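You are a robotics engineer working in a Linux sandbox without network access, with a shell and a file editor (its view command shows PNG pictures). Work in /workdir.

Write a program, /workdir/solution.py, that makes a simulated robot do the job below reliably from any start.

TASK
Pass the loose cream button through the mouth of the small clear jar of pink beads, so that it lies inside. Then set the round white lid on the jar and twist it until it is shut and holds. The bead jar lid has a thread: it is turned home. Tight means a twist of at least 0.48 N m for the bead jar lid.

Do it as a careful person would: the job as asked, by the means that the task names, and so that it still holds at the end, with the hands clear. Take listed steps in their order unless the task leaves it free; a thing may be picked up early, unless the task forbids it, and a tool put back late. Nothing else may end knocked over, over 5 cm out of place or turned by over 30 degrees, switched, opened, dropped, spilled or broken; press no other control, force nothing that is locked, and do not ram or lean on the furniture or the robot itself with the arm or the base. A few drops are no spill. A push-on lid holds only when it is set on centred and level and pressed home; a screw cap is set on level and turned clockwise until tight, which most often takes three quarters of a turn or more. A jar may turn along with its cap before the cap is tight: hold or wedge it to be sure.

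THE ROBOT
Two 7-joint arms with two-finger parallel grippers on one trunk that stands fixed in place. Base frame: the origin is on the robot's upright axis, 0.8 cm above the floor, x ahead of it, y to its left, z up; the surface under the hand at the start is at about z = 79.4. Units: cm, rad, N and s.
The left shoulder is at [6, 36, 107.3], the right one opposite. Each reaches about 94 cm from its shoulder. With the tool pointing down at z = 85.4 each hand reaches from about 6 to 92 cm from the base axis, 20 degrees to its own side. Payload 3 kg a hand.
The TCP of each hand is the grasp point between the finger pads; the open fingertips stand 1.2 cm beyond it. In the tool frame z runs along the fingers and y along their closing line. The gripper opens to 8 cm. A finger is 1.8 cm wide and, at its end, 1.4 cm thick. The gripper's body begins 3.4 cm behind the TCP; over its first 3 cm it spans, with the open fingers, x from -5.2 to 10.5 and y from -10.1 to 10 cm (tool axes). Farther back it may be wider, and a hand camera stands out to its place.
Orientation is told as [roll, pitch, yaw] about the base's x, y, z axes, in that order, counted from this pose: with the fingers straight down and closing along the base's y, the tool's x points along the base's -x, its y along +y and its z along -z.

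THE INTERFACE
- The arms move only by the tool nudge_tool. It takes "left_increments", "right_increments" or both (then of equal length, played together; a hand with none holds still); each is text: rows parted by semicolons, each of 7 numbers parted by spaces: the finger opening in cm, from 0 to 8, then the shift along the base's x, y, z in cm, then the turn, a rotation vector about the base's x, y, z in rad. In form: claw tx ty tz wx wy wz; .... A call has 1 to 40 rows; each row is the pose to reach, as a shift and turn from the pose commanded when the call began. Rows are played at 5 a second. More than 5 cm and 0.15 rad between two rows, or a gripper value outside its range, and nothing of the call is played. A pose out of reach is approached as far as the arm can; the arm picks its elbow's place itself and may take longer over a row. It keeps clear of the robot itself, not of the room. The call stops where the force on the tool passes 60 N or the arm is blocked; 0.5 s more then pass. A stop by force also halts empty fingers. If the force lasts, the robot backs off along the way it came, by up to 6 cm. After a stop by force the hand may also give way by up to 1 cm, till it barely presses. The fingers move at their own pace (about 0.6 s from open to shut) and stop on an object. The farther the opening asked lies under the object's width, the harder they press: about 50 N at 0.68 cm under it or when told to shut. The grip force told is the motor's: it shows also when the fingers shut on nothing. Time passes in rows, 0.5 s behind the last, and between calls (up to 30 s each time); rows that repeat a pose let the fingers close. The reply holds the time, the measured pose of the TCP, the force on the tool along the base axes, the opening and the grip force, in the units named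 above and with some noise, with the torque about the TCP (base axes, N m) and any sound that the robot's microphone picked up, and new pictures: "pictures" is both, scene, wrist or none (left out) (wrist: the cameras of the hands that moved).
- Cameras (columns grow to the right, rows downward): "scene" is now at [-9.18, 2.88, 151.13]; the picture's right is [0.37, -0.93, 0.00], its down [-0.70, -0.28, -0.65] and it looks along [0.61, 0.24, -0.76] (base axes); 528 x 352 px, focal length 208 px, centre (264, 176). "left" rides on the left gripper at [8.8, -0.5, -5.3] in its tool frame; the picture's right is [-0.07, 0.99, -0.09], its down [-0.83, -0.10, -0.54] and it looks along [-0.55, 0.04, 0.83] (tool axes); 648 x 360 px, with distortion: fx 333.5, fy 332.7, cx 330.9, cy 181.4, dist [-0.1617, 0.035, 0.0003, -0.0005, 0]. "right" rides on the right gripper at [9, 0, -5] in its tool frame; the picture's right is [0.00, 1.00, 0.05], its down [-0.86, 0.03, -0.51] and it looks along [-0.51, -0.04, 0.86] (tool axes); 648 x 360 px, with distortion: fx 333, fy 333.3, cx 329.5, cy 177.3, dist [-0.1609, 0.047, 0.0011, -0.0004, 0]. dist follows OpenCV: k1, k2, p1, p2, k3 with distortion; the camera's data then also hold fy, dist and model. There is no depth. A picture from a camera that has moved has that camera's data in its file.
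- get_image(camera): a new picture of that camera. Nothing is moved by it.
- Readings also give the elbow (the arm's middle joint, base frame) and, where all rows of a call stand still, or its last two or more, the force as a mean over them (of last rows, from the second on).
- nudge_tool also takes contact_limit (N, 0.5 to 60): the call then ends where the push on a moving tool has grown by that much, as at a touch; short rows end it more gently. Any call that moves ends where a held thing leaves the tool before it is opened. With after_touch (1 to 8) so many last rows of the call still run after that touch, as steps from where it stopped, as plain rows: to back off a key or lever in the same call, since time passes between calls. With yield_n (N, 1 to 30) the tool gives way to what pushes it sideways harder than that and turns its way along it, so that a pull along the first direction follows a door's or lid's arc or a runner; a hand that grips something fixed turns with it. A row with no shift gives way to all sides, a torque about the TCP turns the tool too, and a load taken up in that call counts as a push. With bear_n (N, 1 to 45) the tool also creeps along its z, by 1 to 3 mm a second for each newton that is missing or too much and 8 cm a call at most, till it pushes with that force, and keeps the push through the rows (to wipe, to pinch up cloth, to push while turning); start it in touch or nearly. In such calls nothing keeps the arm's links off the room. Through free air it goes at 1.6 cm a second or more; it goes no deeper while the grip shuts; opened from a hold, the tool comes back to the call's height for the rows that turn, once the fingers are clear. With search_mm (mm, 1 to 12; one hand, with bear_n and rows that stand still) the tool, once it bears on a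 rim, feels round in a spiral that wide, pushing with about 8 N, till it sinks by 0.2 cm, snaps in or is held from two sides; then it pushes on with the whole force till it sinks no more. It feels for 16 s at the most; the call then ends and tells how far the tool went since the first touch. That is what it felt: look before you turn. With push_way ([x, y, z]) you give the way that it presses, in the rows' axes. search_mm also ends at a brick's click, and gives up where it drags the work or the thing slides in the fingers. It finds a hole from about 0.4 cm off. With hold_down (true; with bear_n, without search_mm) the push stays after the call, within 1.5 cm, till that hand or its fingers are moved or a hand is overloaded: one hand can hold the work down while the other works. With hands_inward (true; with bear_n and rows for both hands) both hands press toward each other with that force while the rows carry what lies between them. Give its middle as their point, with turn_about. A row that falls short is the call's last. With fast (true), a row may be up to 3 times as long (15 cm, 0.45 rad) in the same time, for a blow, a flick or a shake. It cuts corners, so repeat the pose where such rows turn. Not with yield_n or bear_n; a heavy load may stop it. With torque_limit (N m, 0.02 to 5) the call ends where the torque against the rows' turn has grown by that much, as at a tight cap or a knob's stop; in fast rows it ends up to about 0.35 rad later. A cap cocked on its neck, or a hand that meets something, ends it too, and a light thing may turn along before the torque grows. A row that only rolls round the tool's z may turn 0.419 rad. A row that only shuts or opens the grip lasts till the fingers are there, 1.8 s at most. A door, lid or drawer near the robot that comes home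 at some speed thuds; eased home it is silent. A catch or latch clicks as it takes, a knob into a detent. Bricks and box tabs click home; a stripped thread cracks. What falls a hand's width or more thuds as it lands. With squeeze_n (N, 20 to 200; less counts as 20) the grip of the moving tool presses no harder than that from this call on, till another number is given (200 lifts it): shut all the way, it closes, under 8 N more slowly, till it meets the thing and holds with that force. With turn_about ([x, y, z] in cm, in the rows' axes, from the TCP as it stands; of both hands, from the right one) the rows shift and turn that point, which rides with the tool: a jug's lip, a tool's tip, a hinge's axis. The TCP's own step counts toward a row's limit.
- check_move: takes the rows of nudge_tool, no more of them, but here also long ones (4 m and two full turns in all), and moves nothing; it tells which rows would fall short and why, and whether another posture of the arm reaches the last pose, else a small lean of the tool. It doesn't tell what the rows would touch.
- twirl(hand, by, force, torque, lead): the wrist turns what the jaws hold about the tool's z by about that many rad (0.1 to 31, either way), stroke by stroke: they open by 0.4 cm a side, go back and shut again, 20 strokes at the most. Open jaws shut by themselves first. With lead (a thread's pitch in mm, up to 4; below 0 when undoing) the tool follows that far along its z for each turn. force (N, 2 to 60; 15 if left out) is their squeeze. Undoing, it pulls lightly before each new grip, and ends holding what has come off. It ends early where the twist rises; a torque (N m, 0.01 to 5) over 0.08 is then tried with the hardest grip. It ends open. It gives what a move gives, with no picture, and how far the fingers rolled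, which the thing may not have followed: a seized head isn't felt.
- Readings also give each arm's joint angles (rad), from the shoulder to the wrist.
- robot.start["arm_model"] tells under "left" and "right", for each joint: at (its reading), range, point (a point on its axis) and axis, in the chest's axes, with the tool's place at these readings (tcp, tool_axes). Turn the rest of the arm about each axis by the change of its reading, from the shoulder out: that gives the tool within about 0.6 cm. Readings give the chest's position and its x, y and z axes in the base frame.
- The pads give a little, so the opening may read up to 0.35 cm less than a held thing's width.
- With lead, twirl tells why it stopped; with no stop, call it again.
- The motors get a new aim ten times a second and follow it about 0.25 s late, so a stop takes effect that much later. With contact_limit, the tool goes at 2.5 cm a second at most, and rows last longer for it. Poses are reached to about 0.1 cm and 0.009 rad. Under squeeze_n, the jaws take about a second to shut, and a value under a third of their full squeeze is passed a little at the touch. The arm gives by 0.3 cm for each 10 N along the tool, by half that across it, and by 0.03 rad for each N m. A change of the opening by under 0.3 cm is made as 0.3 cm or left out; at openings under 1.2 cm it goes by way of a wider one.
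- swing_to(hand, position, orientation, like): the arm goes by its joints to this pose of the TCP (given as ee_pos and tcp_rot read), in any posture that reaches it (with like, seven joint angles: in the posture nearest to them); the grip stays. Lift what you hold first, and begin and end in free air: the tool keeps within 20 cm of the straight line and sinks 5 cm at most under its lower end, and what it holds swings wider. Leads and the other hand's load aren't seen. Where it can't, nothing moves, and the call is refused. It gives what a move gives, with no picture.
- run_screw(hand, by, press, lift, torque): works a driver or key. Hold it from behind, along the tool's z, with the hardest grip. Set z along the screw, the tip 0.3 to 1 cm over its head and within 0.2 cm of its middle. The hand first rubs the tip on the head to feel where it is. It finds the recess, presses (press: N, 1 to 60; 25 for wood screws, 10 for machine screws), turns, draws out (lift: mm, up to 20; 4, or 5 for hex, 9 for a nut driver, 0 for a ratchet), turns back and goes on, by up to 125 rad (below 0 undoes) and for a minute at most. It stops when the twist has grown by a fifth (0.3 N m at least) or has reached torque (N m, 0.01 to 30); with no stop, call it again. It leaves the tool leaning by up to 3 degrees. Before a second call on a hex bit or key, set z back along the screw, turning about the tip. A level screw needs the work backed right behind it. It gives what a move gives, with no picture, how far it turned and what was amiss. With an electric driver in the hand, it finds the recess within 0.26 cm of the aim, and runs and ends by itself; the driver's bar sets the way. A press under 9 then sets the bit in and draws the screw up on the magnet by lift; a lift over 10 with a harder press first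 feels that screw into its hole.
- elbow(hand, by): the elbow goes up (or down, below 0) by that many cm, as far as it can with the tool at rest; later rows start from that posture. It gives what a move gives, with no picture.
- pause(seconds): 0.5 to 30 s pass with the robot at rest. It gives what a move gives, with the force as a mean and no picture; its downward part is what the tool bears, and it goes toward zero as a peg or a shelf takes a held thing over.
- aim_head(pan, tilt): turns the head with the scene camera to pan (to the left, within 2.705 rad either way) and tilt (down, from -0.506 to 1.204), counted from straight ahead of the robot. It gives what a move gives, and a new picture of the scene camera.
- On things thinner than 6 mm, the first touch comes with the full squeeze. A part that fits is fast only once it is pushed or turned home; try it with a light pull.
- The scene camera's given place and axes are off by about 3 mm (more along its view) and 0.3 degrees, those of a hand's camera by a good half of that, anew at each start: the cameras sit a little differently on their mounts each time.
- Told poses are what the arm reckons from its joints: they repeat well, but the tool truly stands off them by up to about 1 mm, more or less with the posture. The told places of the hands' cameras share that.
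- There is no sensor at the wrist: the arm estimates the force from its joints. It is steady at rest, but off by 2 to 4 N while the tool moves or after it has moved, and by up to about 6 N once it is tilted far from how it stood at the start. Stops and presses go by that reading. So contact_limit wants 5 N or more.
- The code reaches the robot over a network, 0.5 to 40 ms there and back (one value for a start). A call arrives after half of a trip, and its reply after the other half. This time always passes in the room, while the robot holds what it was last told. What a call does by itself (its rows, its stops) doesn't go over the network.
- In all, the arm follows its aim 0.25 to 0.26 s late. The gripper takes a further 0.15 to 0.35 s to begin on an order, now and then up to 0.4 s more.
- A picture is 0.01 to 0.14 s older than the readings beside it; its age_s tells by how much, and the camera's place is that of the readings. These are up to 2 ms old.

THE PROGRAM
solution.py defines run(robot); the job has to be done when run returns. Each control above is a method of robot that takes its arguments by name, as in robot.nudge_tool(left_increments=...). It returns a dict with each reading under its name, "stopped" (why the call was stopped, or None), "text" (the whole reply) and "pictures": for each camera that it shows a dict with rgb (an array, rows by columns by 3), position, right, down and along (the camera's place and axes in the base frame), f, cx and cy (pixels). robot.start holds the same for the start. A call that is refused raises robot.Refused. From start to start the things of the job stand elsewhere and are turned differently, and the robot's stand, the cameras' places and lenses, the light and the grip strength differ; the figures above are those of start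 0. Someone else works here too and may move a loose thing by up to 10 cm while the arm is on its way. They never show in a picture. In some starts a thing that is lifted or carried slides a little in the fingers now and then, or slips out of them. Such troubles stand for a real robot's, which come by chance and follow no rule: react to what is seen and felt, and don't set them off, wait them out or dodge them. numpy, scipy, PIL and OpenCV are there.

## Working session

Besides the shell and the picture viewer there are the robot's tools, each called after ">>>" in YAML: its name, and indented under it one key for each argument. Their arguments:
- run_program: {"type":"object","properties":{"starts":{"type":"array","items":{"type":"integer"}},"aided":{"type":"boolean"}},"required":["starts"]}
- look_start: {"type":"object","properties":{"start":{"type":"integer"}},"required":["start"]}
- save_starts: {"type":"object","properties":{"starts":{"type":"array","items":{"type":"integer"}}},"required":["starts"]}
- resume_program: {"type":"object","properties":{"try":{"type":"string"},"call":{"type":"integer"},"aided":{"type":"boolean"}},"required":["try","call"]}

Start 0 reads:
clock: 0.0
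left_ee_pos: [46.82, 21.88, 112.41]
left_tcp_rot: [0.0, 0.0, 0.0]
left_contact_force: [0.0, 0.0, 0.0]
left_ft_torque: [0.0, 0.0, 0.0]
left_finger_gap: 8.0
left_grasp_force: 0.0
left_joint angles: [0.164, -0.393, 0.15, 2.339, 0.061, 1.192, 0.281]
left_elbow: [1.3, 35.51, 139.6]
right_ee_pos: [55.97, -26.25, 103.97]
right_tcp_rot: [0.0, 0.0, 0.002]
right_contact_force: [0.0, 0.0, 0.0]
right_ft_torque: [0.0, 0.0, 0.0]
right_finger_gap: 8.0
right_grasp_force: 0.0
right_joint angles: [0.101, -0.079, 0.091, 2.246, 0.009, 0.974, 0.185]
right_elbow: [11.61, -34.7, 139.4]
chest position: [0.0, 0.01, 107.3]
chest axes: [[1.0, 0.0002, 0.0], [-0.0002, 1.0, 0.0], [0.0, 0.0, 1.0]]
head pan, tilt: [0.379, 0.859]
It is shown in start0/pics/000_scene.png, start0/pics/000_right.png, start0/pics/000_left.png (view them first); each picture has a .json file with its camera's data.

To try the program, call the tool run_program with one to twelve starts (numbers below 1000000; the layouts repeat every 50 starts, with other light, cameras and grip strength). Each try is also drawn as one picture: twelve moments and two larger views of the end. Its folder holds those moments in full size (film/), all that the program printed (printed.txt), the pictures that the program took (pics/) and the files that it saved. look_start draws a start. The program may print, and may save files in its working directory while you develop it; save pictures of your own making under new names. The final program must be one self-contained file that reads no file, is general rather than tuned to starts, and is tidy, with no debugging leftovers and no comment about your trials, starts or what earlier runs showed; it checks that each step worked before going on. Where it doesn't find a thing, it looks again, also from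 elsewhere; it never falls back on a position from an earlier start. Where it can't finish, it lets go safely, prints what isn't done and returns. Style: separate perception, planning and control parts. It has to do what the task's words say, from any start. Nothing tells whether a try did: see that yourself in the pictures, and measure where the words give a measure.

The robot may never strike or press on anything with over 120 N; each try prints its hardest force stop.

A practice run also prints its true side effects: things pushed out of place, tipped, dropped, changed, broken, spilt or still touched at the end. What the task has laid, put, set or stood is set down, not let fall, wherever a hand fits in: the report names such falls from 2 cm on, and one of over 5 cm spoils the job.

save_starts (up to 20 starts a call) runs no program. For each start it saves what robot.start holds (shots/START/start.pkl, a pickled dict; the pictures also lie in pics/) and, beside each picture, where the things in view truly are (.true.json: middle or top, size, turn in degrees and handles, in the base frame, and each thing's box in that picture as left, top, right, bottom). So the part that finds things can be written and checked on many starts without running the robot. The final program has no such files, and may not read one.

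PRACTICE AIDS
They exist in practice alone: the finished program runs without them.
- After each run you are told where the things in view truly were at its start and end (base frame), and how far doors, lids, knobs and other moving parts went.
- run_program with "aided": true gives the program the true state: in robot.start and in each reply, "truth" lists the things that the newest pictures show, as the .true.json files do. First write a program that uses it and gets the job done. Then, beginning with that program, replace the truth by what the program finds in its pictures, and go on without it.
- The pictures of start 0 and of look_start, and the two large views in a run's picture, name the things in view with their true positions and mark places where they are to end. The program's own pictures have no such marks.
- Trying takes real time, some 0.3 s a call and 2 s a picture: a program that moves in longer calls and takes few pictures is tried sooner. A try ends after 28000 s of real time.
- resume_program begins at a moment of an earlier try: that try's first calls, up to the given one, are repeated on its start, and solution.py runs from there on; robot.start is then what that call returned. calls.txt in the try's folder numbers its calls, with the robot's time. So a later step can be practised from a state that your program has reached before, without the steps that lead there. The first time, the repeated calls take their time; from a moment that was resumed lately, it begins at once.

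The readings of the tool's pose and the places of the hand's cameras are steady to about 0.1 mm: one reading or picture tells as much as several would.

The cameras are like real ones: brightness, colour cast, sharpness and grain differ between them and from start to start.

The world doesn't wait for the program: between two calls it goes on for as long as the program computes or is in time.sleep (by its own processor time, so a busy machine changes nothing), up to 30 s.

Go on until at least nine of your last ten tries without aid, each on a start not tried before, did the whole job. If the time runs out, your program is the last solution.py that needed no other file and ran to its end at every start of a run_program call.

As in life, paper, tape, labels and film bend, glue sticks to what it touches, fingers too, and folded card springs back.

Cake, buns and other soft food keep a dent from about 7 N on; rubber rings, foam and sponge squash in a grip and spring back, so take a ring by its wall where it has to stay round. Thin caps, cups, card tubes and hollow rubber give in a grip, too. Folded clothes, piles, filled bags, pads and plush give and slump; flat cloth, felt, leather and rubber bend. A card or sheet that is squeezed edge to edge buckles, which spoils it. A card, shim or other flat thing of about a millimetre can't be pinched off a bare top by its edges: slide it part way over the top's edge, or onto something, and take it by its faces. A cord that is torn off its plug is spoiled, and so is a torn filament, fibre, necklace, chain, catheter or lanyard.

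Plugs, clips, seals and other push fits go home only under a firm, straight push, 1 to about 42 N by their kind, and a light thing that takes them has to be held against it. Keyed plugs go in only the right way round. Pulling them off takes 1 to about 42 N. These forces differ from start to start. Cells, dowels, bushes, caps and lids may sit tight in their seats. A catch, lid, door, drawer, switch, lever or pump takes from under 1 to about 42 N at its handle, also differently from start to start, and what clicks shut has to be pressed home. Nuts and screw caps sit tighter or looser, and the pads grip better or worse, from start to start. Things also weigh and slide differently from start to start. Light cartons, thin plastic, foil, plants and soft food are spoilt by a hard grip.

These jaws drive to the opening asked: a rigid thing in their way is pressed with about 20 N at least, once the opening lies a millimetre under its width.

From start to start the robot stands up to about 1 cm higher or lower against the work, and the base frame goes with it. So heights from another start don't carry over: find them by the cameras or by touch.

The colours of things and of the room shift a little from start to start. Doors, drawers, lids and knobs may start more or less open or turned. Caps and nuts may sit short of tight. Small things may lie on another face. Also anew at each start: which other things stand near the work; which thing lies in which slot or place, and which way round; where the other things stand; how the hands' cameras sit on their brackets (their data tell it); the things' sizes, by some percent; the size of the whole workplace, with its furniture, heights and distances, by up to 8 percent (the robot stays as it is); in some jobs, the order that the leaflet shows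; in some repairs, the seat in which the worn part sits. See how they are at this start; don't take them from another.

```bash
cd /workdir; ls -laR . | head -50; cat start0/pics/*.json; nproc; python -c "import cv2, scipy, numpy; print(cv2.__version__, scipy.__version__, numpy.__version__)"
```

```text
.:
total 16
drwxr-xr-x  4 agent agent 4096 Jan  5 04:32 .
drwxr-xr-x 22 root  root  4096 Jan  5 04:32 ..
drwxr-xr-x  2 agent agent 4096 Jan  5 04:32 pics
drwxr-xr-x  3 agent agent 4096 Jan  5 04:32 start0

./pics:
total 8
drwxr-xr-x 2 agent agent 4096 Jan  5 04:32 .
drwxr-xr-x 4 agent agent 4096 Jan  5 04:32 ..

./start0:
total 12
drwxr-xr-x 3 agent agent 4096 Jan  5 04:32 .
drwxr-xr-x 4 agent agent 4096 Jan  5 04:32 ..
drwxr-xr-x 2 agent agent 4096 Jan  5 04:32 pics

./start0/pics:
total 804
drwxr-xr-x 2 agent agent   4096 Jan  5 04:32 .
drwxr-xr-x 3 agent agent   4096 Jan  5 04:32 ..
-rw-r--r-- 1 agent agent    272 Jan  1  1970 000_left.json
-rw-r--r-- 1 agent agent 274477 Jan  1  1970 000_left.png
-rw-r--r-- 1 agent agent    275 Jan  1  1970 000_right.json
-rw-r--r-- 1 agent agent 270710 Jan  1  1970 000_right.png
-rw-r--r-- 1 agent agent    195 Jan  1  1970 000_scene.json
-rw-r--r-- 1 agent agent 249540 Jan  1  1970 000_scene.png
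{"position": [38.1, 21.34, 117.58], "right": [0.0661, 0.9941, 0.0861], "down": [0.8333, -0.1024, 0.5433], "along": [0.549, 0.0359, -0.8351], "f": 333.5, "cx": 330.9, "cy": 181.4, "fy": 332.7, "dist": [-0.1617, 0.035, 0.0003, -0.0005, 0], "model": "radial", "age_s": 0.032}{"position": [46.89, -26.13, 109.0], "right": [-0.0019, 0.9987, -0.0524], "down": [0.8588, 0.0285, 0.5116], "along": [0.5123, -0.044, -0.8576], "f": 333.0, "cx": 329.5, "cy": 177.3, "fy": 333.3, "dist": [-0.1609, 0.047, 0.0011, -0.0004, 0], "model": "radial", "age_s": 0.033}{"position": [-9.18, 2.88, 151.13], "right": [0.3704, -0.9289, 0.0], "down": [-0.7028, -0.2803, -0.6538], "along": [0.6073, 0.2422, -0.7566], "f": 208.4, "cx": 264.0, "cy": 176.0, "age_s": 0.028}2
4.12.0 1.16.1 2.3.5
```

View /workdir/start0/pics/000_scene.png

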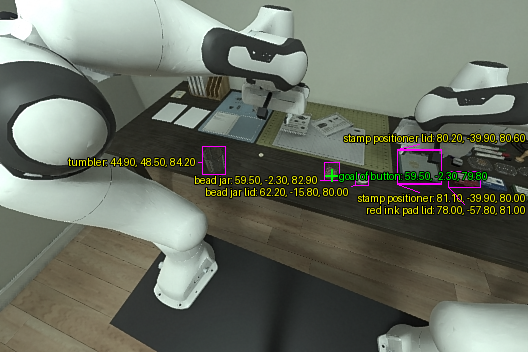

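View /workdir/start0/pics/000_right.png

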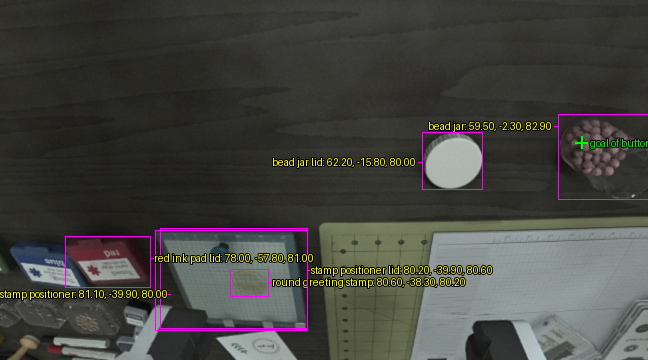

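View /workdir/start0/pics/000_left.png

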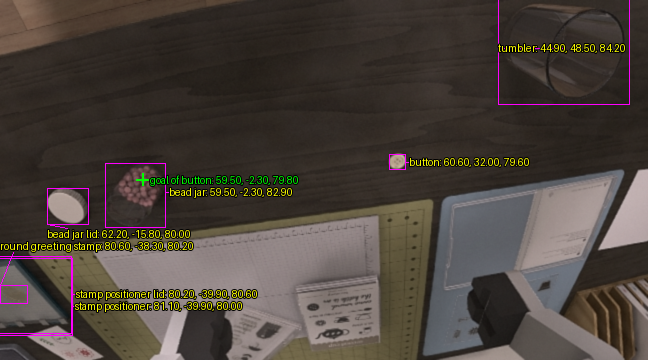

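>>> save_starts:
  starts: [0,1,2,3,4,5,6,7,8,9,10,11,12,13,14,15,16,17,18,19]

```text
shots/0: start.pkl, pics/000_scene.true.json, pics/000_right.true.json, pics/000_left.true.json
shots/1: start.pkl, pics/000_scene.true.json, pics/000_right.true.json, pics/000_left.true.json
shots/2: start.pkl, pics/000_scene.true.json, pics/000_right.true.json, pics/000_left.true.json
shots/3: start.pkl, pics/000_scene.true.json, pics/000_right.true.json, pics/000_left.true.json
shots/4: start.pkl, pics/000_scene.true.json, pics/000_right.true.json, pics/000_left.true.json
shots/5: start.pkl, pics/000_scene.true.json, pics/000_right.true.json, pics/000_left.true.json
shots/6: start.pkl, pics/000_scene.true.json, pics/000_right.true.json, pics/000_left.true.json
shots/7: start.pkl, pics/000_scene.true.json, pics/000_right.true.json, pics/000_left.true.json
shots/8: start.pkl, pics/000_scene.true.json, pics/000_right.true.json, pics/000_left.true.json
shots/9: start.pkl, pics/000_scene.true.json, pics/000_right.true.json, pics/000_left.true.json
shots/10: start.pkl, pics/000_scene.true.json, pics/000_right.true.json, pics/000_left.true.json
shots/11: start.pkl, pics/000_scene.true.json, pics/000_right.true.json, pics/000_left.true.json
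shots/12: start.pkl, pics/000_scene.true.json, pics/000_right.true.json, pics/000_left.true.json
shots/13: start.pkl, pics/000_scene.true.json, pics/000_right.true.json, pics/000_left.true.json
shots/14: start.pkl, pics/000_scene.true.json, pics/000_right.true.json, pics/000_left.true.json
shots/15: start.pkl, pics/000_scene.true.json, pics/000_right.true.json, pics/000_left.true.json
shots/16: start.pkl, pics/000_scene.true.json, pics/000_right.true.json, pics/000_left.true.json
shots/17: start.pkl, pics/000_scene.true.json, pics/000_right.true.json, pics/000_left.true.json
shots/18: start.pkl, pics/000_scene.true.json, pics/000_right.true.json, pics/000_left.true.json
shots/19: start.pkl, pics/000_scene.true.json, pics/000_right.true.json, pics/000_left.true.json
```

```bash
cd /workdir; ls -R shots/0; for c in scene left right; do cat shots/0/pics/000_$c.true.json; echo; done; python -c "
import pickle
d=pickle.load(open('shots/0/start.pkl','rb'))
for k,v in d.items():
    if k=='pictures':
        for c,p in v.items():
            print(c,{a:(b if a!='rgb' else b.shape) for a,b in p.items()})
    else: print(k,':',repr(v))
"
```

```text
shots/0:
pics
start.pkl

shots/0/pics:
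000_left.json
000_left.png
000_left.true.json
000_right.json
000_right.png
000_right.true.json
000_scene.json
000_scene.png
000_scene.true.json
{"time_s": 0.0, "things": [{"name": "button", "centre": [60.6, 32.0, 79.6], "size": [2.3, 2.3, 0.4], "yaw": -43.0, "tilt": 0, "foot_top_z": [79.4, 79.8]}, {"name": "bead jar", "top": [59.5, -2.3, 79.8], "size": [3.6, 3.6], "yaw": 10.0}, {"name": "bead jar", "centre": [59.5, -2.3, 82.9], "size": [5.5, 5.5, 7.0], "yaw": 10.0, "tilt": 0, "foot_top_z": [79.4, 86.4], "box": [324, 162, 339, 180]}, {"name": "bead jar lid", "centre": [62.2, -15.8, 80.0], "size": [5.5, 5.5, 1.3], "yaw": -39.0, "tilt": 0, "foot_top_z": [79.4, 80.7], "box": [355, 174, 368, 185]}, {"name": "round greeting stamp", "centre": [80.6, -38.3, 80.2], "size": [5.0, 4.9, 0.3], "yaw": 93.0, "tilt": 180, "foot_top_z": [80.0, 80.3]}, {"name": "stamp positioner lid", "centre": [80.2, -39.9, 80.6], "handles": [[73.7, -40.2, 82.0]], "moves": "turns", "axis": [-0.04, 1.0, 0.0], "pivot": [89.5, -39.5, 80.1], "now": -0.0, "shut_open": [0.0, 174.0], "box": [397, 149, 441, 183]}, {"name": "stamp positioner", "centre": [81.1, -39.9, 80.0], "size": [16.9, 17.7, 1.2], "yaw": -87.0, "tilt": 0, "foot_top_z": [79.4, 80.6], "box": [397, 150, 441, 184]}, {"name": "tumbler", "centre": [44.9, 48.5, 84.2], "size": [9.1, 8.9, 9.6], "yaw": -22.0, "tilt": 0, "foot_top_z": [79.4, 89.0], "box": [202, 146, 225, 174]}, {"name": "red ink pad lid", "centre": [78.0, -57.8, 81.0], "handles": [[74.0, -58.6, 81.1]], "moves": "turns", "axis": [-0.18, 0.98, 0.0], "pivot": [81.9, -57.1, 80.3], "now": -0.0, "shut_open": [0.0, 118.0], "box": [448, 171, 480, 187]}]}
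{"time_s": 0.0, "things": [{"name": "button", "centre": [60.6, 32.0, 79.6], "size": [2.3, 2.3, 0.4], "yaw": -43.0, "tilt": 0, "foot_top_z": [79.4, 79.8], "box": [389, 154, 405, 169]}, {"name": "bead jar", "top": [59.5, -2.3, 79.8], "size": [3.6, 3.6], "yaw": 10.0}, {"name": "bead jar", "centre": [59.5, -2.3, 82.9], "size": [5.5, 5.5, 7.0], "yaw": 10.0, "tilt": 0, "foot_top_z": [79.4, 86.4], "box": [105, 163, 165, 227]}, {"name": "bead jar lid", "centre": [62.2, -15.8, 80.0], "size": [5.5, 5.5, 1.3], "yaw": -39.0, "tilt": 0, "foot_top_z": [79.4, 80.7], "box": [47, 188, 88, 224]}, {"name": "round greeting stamp", "centre": [80.6, -38.3, 80.2], "size": [5.0, 4.9, 0.3], "yaw": 93.0, "tilt": 180, "foot_top_z": [80.0, 80.3], "box": [0, 285, 27, 303]}, {"name": "stamp positioner lid", "centre": [80.2, -39.9, 80.6], "handles": [[73.7, -40.2, 82.0]], "moves": "turns", "axis": [-0.04, 1.0, 0.0], "pivot": [89.5, -39.5, 80.1], "now": -0.0, "shut_open": [0.0, 174.0], "box": [-7, 258, 72, 335]}, {"name": "stamp positioner", "centre": [81.1, -39.9, 80.0], "size": [16.9, 17.7, 1.2], "yaw": -87.0, "tilt": 0, "foot_top_z": [79.4, 80.6], "box": [-7, 256, 71, 333]}, {"name": "tumbler", "centre": [44.9, 48.5, 84.2], "size": [9.1, 8.9, 9.6], "yaw": -22.0, "tilt": 0, "foot_top_z": [79.4, 89.0], "box": [498, -3, 629, 104]}, {"name": "red ink pad lid", "centre": [78.0, -57.8, 81.0], "handles": [[74.0, -58.6, 81.1]], "moves": "turns", "axis": [-0.18, 0.98, 0.0], "pivot": [81.9, -57.1, 80.3], "now": -0.0, "shut_open": [0.0, 118.0]}]}
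{"time_s": 0.0, "things": [{"name": "button", "centre": [60.6, 32.0, 79.6], "size": [2.3, 2.3, 0.4], "yaw": -43.0, "tilt": 0, "foot_top_z": [79.4, 79.8]}, {"name": "bead jar", "top": [59.5, -2.3, 79.8], "size": [3.6, 3.6], "yaw": 10.0}, {"name": "bead jar", "centre": [59.5, -2.3, 82.9], "size": [5.5, 5.5, 7.0], "yaw": 10.0, "tilt": 0, "foot_top_z": [79.4, 86.4], "box": [558, 114, 662, 199]}, {"name": "bead jar lid", "centre": [62.2, -15.8, 80.0], "size": [5.5, 5.5, 1.3], "yaw": -39.0, "tilt": 0, "foot_top_z": [79.4, 80.7], "box": [422, 132, 482, 189]}, {"name": "round greeting stamp", "centre": [80.6, -38.3, 80.2], "size": [5.0, 4.9, 0.3], "yaw": 93.0, "tilt": 180, "foot_top_z": [80.0, 80.3], "box": [230, 269, 268, 296]}, {"name": "stamp positioner lid", "centre": [80.2, -39.9, 80.6], "handles": [[73.7, -40.2, 82.0]], "moves": "turns", "axis": [-0.04, 1.0, 0.0], "pivot": [89.5, -39.5, 80.1], "now": -0.0, "shut_open": [0.0, 174.0], "box": [155, 230, 307, 330]}, {"name": "stamp positioner", "centre": [81.1, -39.9, 80.0], "size": [16.9, 17.7, 1.2], "yaw": -87.0, "tilt": 0, "foot_top_z": [79.4, 80.6], "box": [160, 228, 307, 328]}, {"name": "tumbler", "centre": [44.9, 48.5, 84.2], "size": [9.1, 8.9, 9.6], "yaw": -22.0, "tilt": 0, "foot_top_z": [79.4, 89.0]}, {"name": "red ink pad lid", "centre": [78.0, -57.8, 81.0], "handles": [[74.0, -58.6, 81.1]], "moves": "turns", "axis": [-0.18, 0.98, 0.0], "pivot": [81.9, -57.1, 80.3], "now": -0.0, "shut_open": [0.0, 118.0], "box": [65, 236, 150, 287]}]}
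stopped : None
text : 'clock: 0.0\nleft_ee_pos: [46.82, 21.88, 112.41]\nleft_tcp_rot: [0.0, 0.0, 0.0]\nleft_contact_force: [0.0, 0.0, 0.0]\nleft_ft_torque: [0.0, 0.0, 0.0]\nleft_finger_gap: 8.0\nleft_grasp_force: 0.0\nleft_joint angles: [0.164, -0.393, 0.15, 2.339, 0.061, 1.192, 0.281]\nleft_elbow: [1.3, 35.51, 139.6]\nright_ee_pos: [55.97, -26.25, 103.97]\nright_tcp_rot: [0.0, 0.0, 0.002]\nright_contact_force: [0.0, 0.0, 0.0]\nright_ft_torque: [0.0, 0.0, 0.0]\nright_finger_gap: 8.0\nright_grasp_force: 0.0\nright_joint angles: [0.101, -0.079, 0.091, 2.246, 0.009, 0.974, 0.185]\nright_elbow: [11.61, -34.7, 139.4]\nchest position: [0.0, 0.01, 107.3]\nchest axes: [[1.0, 0.0002, 0.0], [-0.0002, 1.0, 0.0], [0.0, 0.0, 1.0]]\nhead pan, tilt: [0.379, 0.859]'
clock : 0.0
left_ee_pos : [46.82, 21.88, 112.41]
left_tcp_rot : [0.0, 0.0, 0.0]
left_contact_force : [0.0, 0.0, 0.0]
left_ft_torque : [0.0, 0.0, 0.0]
left_finger_gap : 8.0
left_grasp_force : 0.0
left_joint angles : [0.164, -0.393, 0.15, 2.339, 0.061, 1.192, 0.281]
left_elbow : [1.3, 35.51, 139.6]
right_ee_pos : [55.97, -26.25, 103.97]
right_tcp_rot : [0.0, 0.0, 0.002]
right_contact_force : [0.0, 0.0, 0.0]
right_ft_torque : [0.0, 0.0, 0.0]
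right_finger_gap : 8.0
right_grasp_force : 0.0
right_joint angles : [0.101, -0.079, 0.091, 2.246, 0.009, 0.974, 0.185]
right_elbow : [11.61, -34.7, 139.4]
chest position : [0.0, 0.01, 107.3]
chest axes : [[1.0, 0.0002, 0.0], [-0.0002, 1.0, 0.0], [0.0, 0.0, 1.0]]
head pan, tilt : [0.379, 0.859]
scene {'position': array([ -9.18,   2.88, 151.13]), 'right': array([ 0.3704, -0.9289,  0.    ]), 'down': array([-0.7028, -0.2803, -0.6538]), 'along': array([ 0.6073,  0.2422, -0.7566]), 'f': 208.4, 'cx': 264.0, 'cy': 176.0, 'age_s': 0.028, 'rgb': (352, 528, 3)}
right {'position': array([ 46.89, -26.13, 109.  ]), 'right': array([-0.0019,  0.9987, -0.0524]), 'down': array([0.8588, 0.0285, 0.5116]), 'along': array([ 0.5123, -0.044 , -0.8576]), 'f': 333.0, 'cx': 329.5, 'cy': 177.3, 'fy': 333.3, 'dist': array([-0.1609,  0.047 ,  0.0011, -0.0004,  0.    ]), 'model': 'radial', 'age_s': 0.033, 'rgb': (360, 648, 3)}
left {'position': array([ 38.1 ,  21.34, 117.58]), 'right': array([0.0661, 0.9941, 0.0861]), 'down': array([ 0.8333, -0.1024,  0.5433]), 'along': array([ 0.549 ,  0.0359, -0.8351]), 'f': 333.5, 'cx': 330.9, 'cy': 181.4, 'fy': 332.7, 'dist': array([-0.1617,  0.035 ,  0.0003, -0.0005,  0.    ]), 'model': 'radial', 'age_s': 0.032, 'rgb': (360, 648, 3)}
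arm_model : {'left': {'at': [0.16476, -0.39252, 0.1501, 2.33804, 0.06126, 1.19241, 0.28082], 'range': [[-2.86234, 2.86234], [-1.72788, 1.72788], [-2.86234, 2.86234], [0.10472, 3.03687], [-2.86234, 2.86234], [-0.57596, 3.12414], [-3.64774, 2.07694]], 'point': [[6.0, 36.0, 0.0], [6.0, 36.0, 0.0], [-5.92, 37.98, 29.2], [1.31, 35.53, 32.32], [38.38, 24.31, 25.8], [38.38, 24.31, 25.8], [46.84, 21.87, 15.1]], 'axis': [[0.0, 0.0, -1.0], [0.164, 0.9865, 0.0], [0.3773, -0.0627, -0.924], [0.2985, 0.9527, 0.0572], [-0.893, 0.2576, 0.3691], [0.2773, 0.9608, 0.0002], [-0.0004, -0.0001, 1.0]], 'slides': [False, False, False, False, False, False, False], 'tcp': [46.84, 21.87, 5.1], 'tool_axes': [[-1.0, 0.0002, -0.0004], [0.0002, 1.0, 0.0001], [0.0004, 0.0001, -1.0]]}, 'right': {'at': [0.10088, -0.07871, 0.09041, 2.24659, 0.0089, 0.97442, 0.18466], 'range': [[-2.86234, 2.86234], [-1.72788, 1.72788], [-2.86234, 2.86234], [0.10472, 3.03687], [-2.86234, 2.86234], [-0.57596, 3.12414], [-3.64774, 2.07694]], 'point': [[6.0, -36.0, 0.0], [6.0, -36.0, 0.0], [3.53, -36.25, 31.5], [11.6, -34.68, 32.15], [47.35, -27.88, 17.37], [47.35, -27.88, 17.37], [55.99, -26.25, 6.67]], 'axis': [[0.0, 0.0, 1.0], [-0.1007, 0.9949, 0.0], [-0.0783, -0.0079, 0.9969], [-0.1899, 0.9818, -0.0071], [0.8126, 0.1531, -0.5624], [-0.185, 0.9827, 0.0003], [-0.0009, 0.0001, -1.0]], 'slides': [False, False, False, False, False, False, False], 'tcp': [55.98, -26.25, -3.33], 'tool_axes': [[-1.0, -0.0013, 0.0009], [-0.0013, 1.0, 0.0001], [-0.0009, 0.0001, -1.0]]}}
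```

```bash
cd /workdir; mkdir -p dev view; cat > dev/lst.py <<'E'
import json,pickle,sys,glob,os
for s in sorted(int(os.path.basename(p)) for p in glob.glob('shots/*')):
    d=pickle.load(open(f'shots/{s}/start.pkl','rb'))
    T={}
    for c in ['scene','left','right']:
        for t in json.load(open(f'shots/{s}/pics/000_{c}.true.json'))['things']:
            if 'centre' in t: T[t['name']]=t
    print(s,'L',d['left_ee_pos'],d['left_tcp_rot'],'R',d['right_ee_pos'],d['right_tcp_rot'],d['head pan, tilt'],d['chest position'])
    for n in ['button','bead jar','bead jar lid']:
        t=T.get(n)
        print('    ',n,t and (t['centre'],t['size'],t['tilt'],t['foot_top_z']))
    print('     others',[(n,t['centre'],t.get('size')) for n,t in T.items() if n not in['button','bead jar','bead jar lid'] and 'stamp' not in n and 'ink' not in n])
E
python dev/lst.py
cat > dev/mont.py <<'E'
import sys,cv2,numpy as np
def mont(fs,out,cols=3,sc=1.0):
    ims=[cv2.imread(f) if isinstance(f,str) else f for f in fs]
    if sc!=1: ims=[cv2.resize(i,None,fx=sc,fy=sc,interpolation=cv2.INTER_CUBIC if sc>1 else cv2.INTER_AREA) for i in ims]
    h=max(i.shape[0] for i in ims);w=max(i.shape[1] for i in ims)
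    rows=(len(ims)+cols-1)//cols
    M=np.zeros((rows*h,cols*w,3),np.uint8)
    for k,i in enumerate(ims):
        M[k//cols*h:k//cols*h+i.shape[0],k%cols*w:k%cols*w+i.shape[1]]=i
    cv2.imwrite(out,M)
if __name__=='__main__':
    mont(sys.argv[4:],sys.argv[1],int(sys.argv[2]),float(sys.argv[3]))
E
python dev/mont.py view/a.png 3 1 $(for s in 1 2 3 4; do echo shots/$s/pics/000_{scene,left,right}.png; done)
python dev/mont.py view/b.png 3 1 $(for s in 5 6 7 8; do echo shots/$s/pics/000_{scene,left,right}.png; done)
```

```text
0 L [46.82, 21.88, 112.41] [0.0, 0.0, 0.0] R [55.97, -26.25, 103.97] [0.0, 0.0, 0.002] [0.379, 0.859] [0.0, 0.01, 107.3]
     button ([60.6, 32.0, 79.6], [2.3, 2.3, 0.4], 0, [79.4, 79.8])
     bead jar ([59.5, -2.3, 82.9], [5.5, 5.5, 7.0], 0, [79.4, 86.4])
     bead jar lid ([62.2, -15.8, 80.0], [5.5, 5.5, 1.3], 0, [79.4, 80.7])
     others [('tumbler', [44.9, 48.5, 84.2], [9.1, 8.9, 9.6])]
1 L [59.77, 15.8, 103.61] [0.0, 0.0, -0.002] R [45.53, -33.05, 101.48] [0.002, -0.001, -0.002] [-0.134, 0.702] [-0.01, -0.02, 107.3]
     button ([62.2, -3.3, 71.1], [2.0, 2.0, 0.3], 0, [70.9, 71.2])
     bead jar ([62.2, -8.4, 74.0], [4.8, 4.8, 6.1], 0, [70.9, 77.0])
     bead jar lid ([58.7, -20.1, 71.4], [4.9, 4.9, 1.1], 0, [70.9, 72.0])
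     others [('grid paper pad', [80.9, -2.9, 71.3], [40.1, 25.9, 0.4])]
2 L [47.12, 27.7, 106.73] [0.0, 0.0, 0.0] R [51.64, -18.91, 113.64] [0.0, 0.0, 0.0] [0.031, 0.574] [0.0, 0.0, 107.31]
     button ([65.8, 27.2, 82.2], [2.4, 2.3, 0.4], 0, [82.0, 82.4])
     bead jar ([66.7, 5.7, 85.5], [5.6, 5.6, 7.1], 0, [82.0, 89.1])
     bead jar lid ([59.8, -15.4, 82.6], [5.6, 5.6, 1.3], 0, [82.0, 83.3])
     others [('tumbler', [53.6, 21.9, 86.6], [8.1, 7.9, 9.1])]
3 L [62.7, 20.82, 108.74] [0.0, 0.0, -0.002] R [48.53, -25.93, 105.95] [0.0, 0.0, -0.001] [0.134, 0.887] [-0.01, 0.0, 107.29]
     button ([27.7, 22.0, 80.5], [2.3, 2.3, 0.4], 0, [80.3, 80.7])
     bead jar ([27.2, -2.5, 83.8], [5.5, 5.4, 6.9], 0, [80.3, 87.3])
     bead jar lid ([39.6, -27.5, 81.0], [5.5, 5.5, 1.3], 0, [80.3, 81.6])
     others [('grid paper pad', [66.5, -8.4, 80.8], [45.3, 29.2, 0.4])]
4 L [40.53, -6.32, 106.5] [0.0, 0.0, 0.0] R [31.99, -45.23, 106.74] [0.0, 0.0, 0.0] [-0.529, 0.955] [0.0, -0.01, 107.31]
     button ([48.4, -22.2, 81.5], [2.3, 2.3, 0.4], 0, [81.3, 81.7])
     bead jar ([42.4, -18.5, 84.8], [5.5, 5.5, 7.0], 0, [81.3, 88.3])
     bead jar lid ([35.0, -52.6, 81.9], [5.5, 5.5, 1.3], 0, [81.3, 82.6])
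     others [('tumbler', [63.4, -18.8, 86.0], [8.5, 8.3, 9.5])]
5 L [33.19, 5.02, 111.95] [0.002, 0.0, -0.002] R [44.41, -32.43, 111.28] [0.002, 0.0, 0.0] [0.024, 1.009] [-0.01, -0.0, 107.29]
     button ([54.4, -5.5, 81.5], [2.3, 2.3, 0.4], 0, [81.3, 81.7])
     bead jar ([46.7, -10.3, 84.8], [5.5, 5.5, 7.0], 0, [81.3, 88.3])
     bead jar lid ([50.2, -23.5, 82.0], [5.5, 5.5, 1.3], 0, [81.3, 82.6])
     others [('tumbler', [57.0, 14.0, 86.1], [9.0, 8.7, 9.6])]
6 L [56.76, 19.76, 105.81] [0.0, 0.0, 0.0] R [57.21, -34.63, 108.63] [-0.002, 0.0, 0.002] [0.169, 0.935] [0.01, -0.01, 107.29]
     button ([50.6, -6.0, 79.9], [2.3, 2.2, 0.4], 0, [79.7, 80.0])
     bead jar ([51.5, -0.1, 83.1], [5.5, 5.4, 6.9], 0, [79.7, 86.6])
     bead jar lid ([53.6, -15.9, 80.3], [5.5, 5.5, 1.3], 0, [79.7, 80.9])
     others [('tumbler', [62.4, -24.9, 84.7], [8.8, 8.6, 10.1]), ('grid paper pad', [86.2, 2.1, 80.1], [45.3, 29.2, 0.4])]
7 L [59.92, 32.84, 99.11] [0.0, 0.0, 0.0] R [62.42, -20.31, 104.49] [0.0, 0.0, 0.002] [0.01, 0.99] [-0.01, 0.02, 107.31]
     button None
     bead jar ([60.9, 15.3, 75.6], [5.0, 5.0, 6.4], 0, [72.4, 78.8])
     bead jar lid ([59.0, -19.3, 73.0], [5.1, 5.1, 1.2], 0, [72.4, 73.6])
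     others [('tumbler', [49.4, 33.0, 76.9], [7.7, 7.5, 9.0]), ('desk mat', [88.1, 43.8, 72.5], [30.9, 43.5, 0.2]), ('grid paper pad', [81.3, -1.6, 72.8], [41.7, 26.9, 0.4])]
8 L [65.38, 22.43, 113.82] [0.0, 0.0, 0.0] R [53.07, -25.55, 105.84] [0.002, -0.002, -0.003] [-0.374, 1.063] [-0.0, 0.02, 107.3]
     button ([61.4, 1.5, 80.7], [2.3, 2.3, 0.4], 0, [80.5, 80.9])
     bead jar ([42.3, -5.1, 84.0], [5.5, 5.5, 7.0], 0, [80.5, 87.5])
     bead jar lid ([58.9, -13.1, 81.1], [5.5, 5.5, 1.3], 0, [80.5, 81.8])
     others [('tumbler', [56.4, 19.5, 85.2], [8.1, 7.9, 9.3]), ('grid paper pad', [80.9, 8.6, 80.9], [45.6, 29.4, 0.4])]
9 L [59.28, 28.04, 98.46] [0.0, 0.0, 0.0] R [54.34, -19.58, 95.21] [0.0, 0.0, 0.0] [0.328, 0.908] [-0.02, -0.0, 107.29]
     button ([59.7, 35.4, 70.0], [2.0, 2.0, 0.3], 0, [69.9, 70.2])
     bead jar ([53.9, 1.4, 72.9], [4.8, 4.8, 6.1], 0, [69.9, 76.0])
     bead jar lid ([53.4, -11.4, 70.4], [4.9, 4.9, 1.1], 0, [69.9, 71.0])
     others [('tumbler', [49.0, 53.0, 74.5], [8.0, 7.8, 9.1])]
10 L [54.17, 22.1, 106.46] [0.0, 0.002, 0.002] R [52.63, -14.94, 105.48] [0.0, 0.0, -0.002] [0.346, 0.932] [0.02, -0.01, 107.29]
     button ([43.4, 27.4, 79.4], [2.3, 2.2, 0.4], 0, [79.2, 79.6])
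     bead jar ([38.4, -4.0, 82.7], [5.4, 5.4, 6.9], 0, [79.2, 86.1])
     bead jar lid ([57.1, -15.1, 79.8], [5.5, 5.5, 1.3], 0, [79.2, 80.5])
     others [('tumbler', [55.3, 37.0, 83.8], [8.1, 7.8, 9.1]), ('grid paper pad', [79.4, 4.7, 79.6], [45.2, 29.2, 0.4])]
11 L [47.73, 31.5, 109.85] [0.0, 0.0, 0.0] R [67.03, -17.74, 106.06] [0.0, 0.0, 0.0] [-0.101, 0.798] [0.0, 0.0, 107.32]
     button ([64.2, 22.8, 75.1], [2.1, 2.1, 0.4], 0, [74.9, 75.2])
     bead jar ([52.9, 6.4, 78.1], [5.1, 5.0, 6.4], 0, [74.9, 81.3])
     bead jar lid ([65.7, -11.8, 75.5], [5.1, 5.1, 1.2], 0, [74.9, 76.1])
     others [('tumbler', [59.3, 39.7, 79.6], [8.1, 7.9, 9.4])]
12 L [55.23, 35.11, 98.05] [0.0, -0.002, 0.0] R [62.28, -12.69, 103.96] [0.0, 0.0, 0.002] [0.152, 0.733] [0.02, -0.0, 107.3]
     button ([54.1, 29.2, 73.2], [2.1, 2.1, 0.3], 0, [73.0, 73.3])
     bead jar ([49.1, 11.3, 76.2], [5.0, 5.0, 6.4], 0, [73.0, 79.4])
     bead jar lid ([56.2, -14.0, 73.6], [5.1, 5.1, 1.2], 0, [73.0, 74.1])
     others [('grid paper pad', [84.1, 9.9, 73.4], [41.8, 27.0, 0.4])]
13 L [58.23, 22.71, 115.65] [0.0, 0.0, 0.0] R [43.79, -29.04, 115.64] [0.0, 0.0, -0.002] [-0.089, 0.949] [-0.01, -0.01, 107.29]
     button ([46.1, -7.2, 81.8], [2.4, 2.3, 0.4], 0, [81.6, 82.0])
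     bead jar ([62.3, 0.2, 85.1], [5.6, 5.5, 7.1], 0, [81.6, 88.6])
     bead jar lid ([52.3, -16.4, 82.2], [5.6, 5.6, 1.3], 0, [81.6, 82.9])
     others [('tumbler', [54.8, -27.9, 86.9], [9.0, 8.8, 10.6]), ('grid paper pad', [80.8, 10.7, 82.0], [46.2, 29.8, 0.4])]
14 L [59.09, 23.81, 102.27] [0.0, 0.0, 0.0] R [51.29, -19.2, 108.27] [0.0, -0.002, 0.0] [0.084, 0.763] [0.0, 0.02, 107.29]
     button ([56.6, -11.1, 73.6], [2.1, 2.0, 0.3], 0, [73.4, 73.7])
     bead jar ([60.9, 17.9, 76.5], [5.0, 4.9, 6.3], 0, [73.4, 79.7])
     bead jar lid ([61.8, -20.1, 74.0], [5.0, 5.0, 1.1], 0, [73.4, 74.5])
     others [('grid paper pad', [83.9, 3.5, 73.8], [41.2, 26.6, 0.4])]
15 L [52.11, 19.4, 99.32] [0.0, 0.0, 0.002] R [54.26, -23.81, 107.0] [0.002, -0.001, 0.0] [0.466, 0.773] [0.02, -0.01, 107.31]
     button ([60.5, 26.9, 74.3], [2.1, 2.1, 0.4], 0, [74.1, 74.4])
     bead jar ([46.6, -6.7, 77.3], [5.1, 5.1, 6.4], 0, [74.1, 80.5])
     bead jar lid ([52.5, -13.4, 74.7], [5.1, 5.1, 1.2], 0, [74.1, 75.2])
     others [('tumbler', [51.0, 40.9, 78.6], [7.6, 7.4, 9.1]), ('grid paper pad', [82.4, 1.0, 74.5], [42.1, 27.2, 0.4])]
16 L [66.19, 22.26, 106.11] [0.0, 0.002, -0.002] R [63.88, -25.11, 99.47] [0.0, 0.0, 0.0] [-0.016, 0.939] [0.0, 0.0, 107.29]
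     button ([54.3, 24.3, 72.2], [2.1, 2.0, 0.3], 0, [72.0, 72.3])
     bead jar ([57.7, -0.7, 75.1], [4.9, 4.9, 6.2], 0, [72.0, 78.2])
     bead jar lid ([61.5, -18.8, 72.6], [4.9, 4.9, 1.1], 0, [72.0, 73.1])
     others [('grid paper pad', [82.9, 3.5, 72.4], [40.5, 26.1, 0.4])]
17 L [61.79, 12.03, 113.85] [0.0, 0.0, 0.0] R [44.62, -27.2, 105.87] [-0.001, 0.0, 0.0] [-0.131, 1.1] [0.0, -0.01, 107.28]
     button ([39.3, 17.8, 80.9], [2.3, 2.2, 0.4], 0, [80.7, 81.1])
     bead jar ([44.2, -16.5, 84.2], [5.5, 5.4, 6.9], 0, [80.7, 87.6])
     bead jar lid ([50.5, -9.0, 81.3], [5.5, 5.5, 1.3], 0, [80.7, 82.0])
     others [('tumbler', [53.0, 31.7, 85.7], [7.8, 7.6, 10.0]), ('grid paper pad', [80.1, 5.5, 81.1], [45.3, 29.2, 0.4]), ('craft mat', [89.7, 4.1, 80.8], [66.6, 50.9, 0.2])]
18 L [44.79, 40.23, 102.2] [0.0, -0.002, 0.0] R [53.16, -7.79, 95.7] [0.0, 0.002, 0.0] [0.155, 0.845] [-0.0, -0.0, 107.28]
     button ([54.5, 32.2, 71.8], [2.1, 2.0, 0.3], 0, [71.6, 71.9])
     bead jar ([48.5, 16.5, 74.7], [4.9, 4.9, 6.2], 0, [71.6, 77.8])
     bead jar lid ([58.3, -14.7, 72.2], [5.0, 5.0, 1.1], 0, [71.6, 72.7])
     others [('tumbler', [50.7, 47.2, 76.2], [7.9, 7.7, 9.3]), ('grid paper pad', [84.6, 4.1, 72.0], [40.9, 26.4, 0.4])]
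19 L [66.71, 13.92, 112.03] [0.0, 0.0, -0.002] R [61.23, -33.45, 110.08] [0.0, 0.0, 0.0] [-0.305, 0.922] [0.01, -0.01, 107.3]
     button None
     bead jar ([49.2, -15.5, 81.4], [5.3, 5.3, 6.8], 0, [78.0, 84.8])
     bead jar lid ([61.1, -13.2, 78.6], [5.4, 5.4, 1.2], 0, [78.0, 79.2])
     others [('tumbler', [59.8, 37.0, 83.0], [8.0, 7.8, 10.1]), ('grid paper pad', [88.2, -1.0, 78.4], [44.4, 28.6, 0.4])]
```

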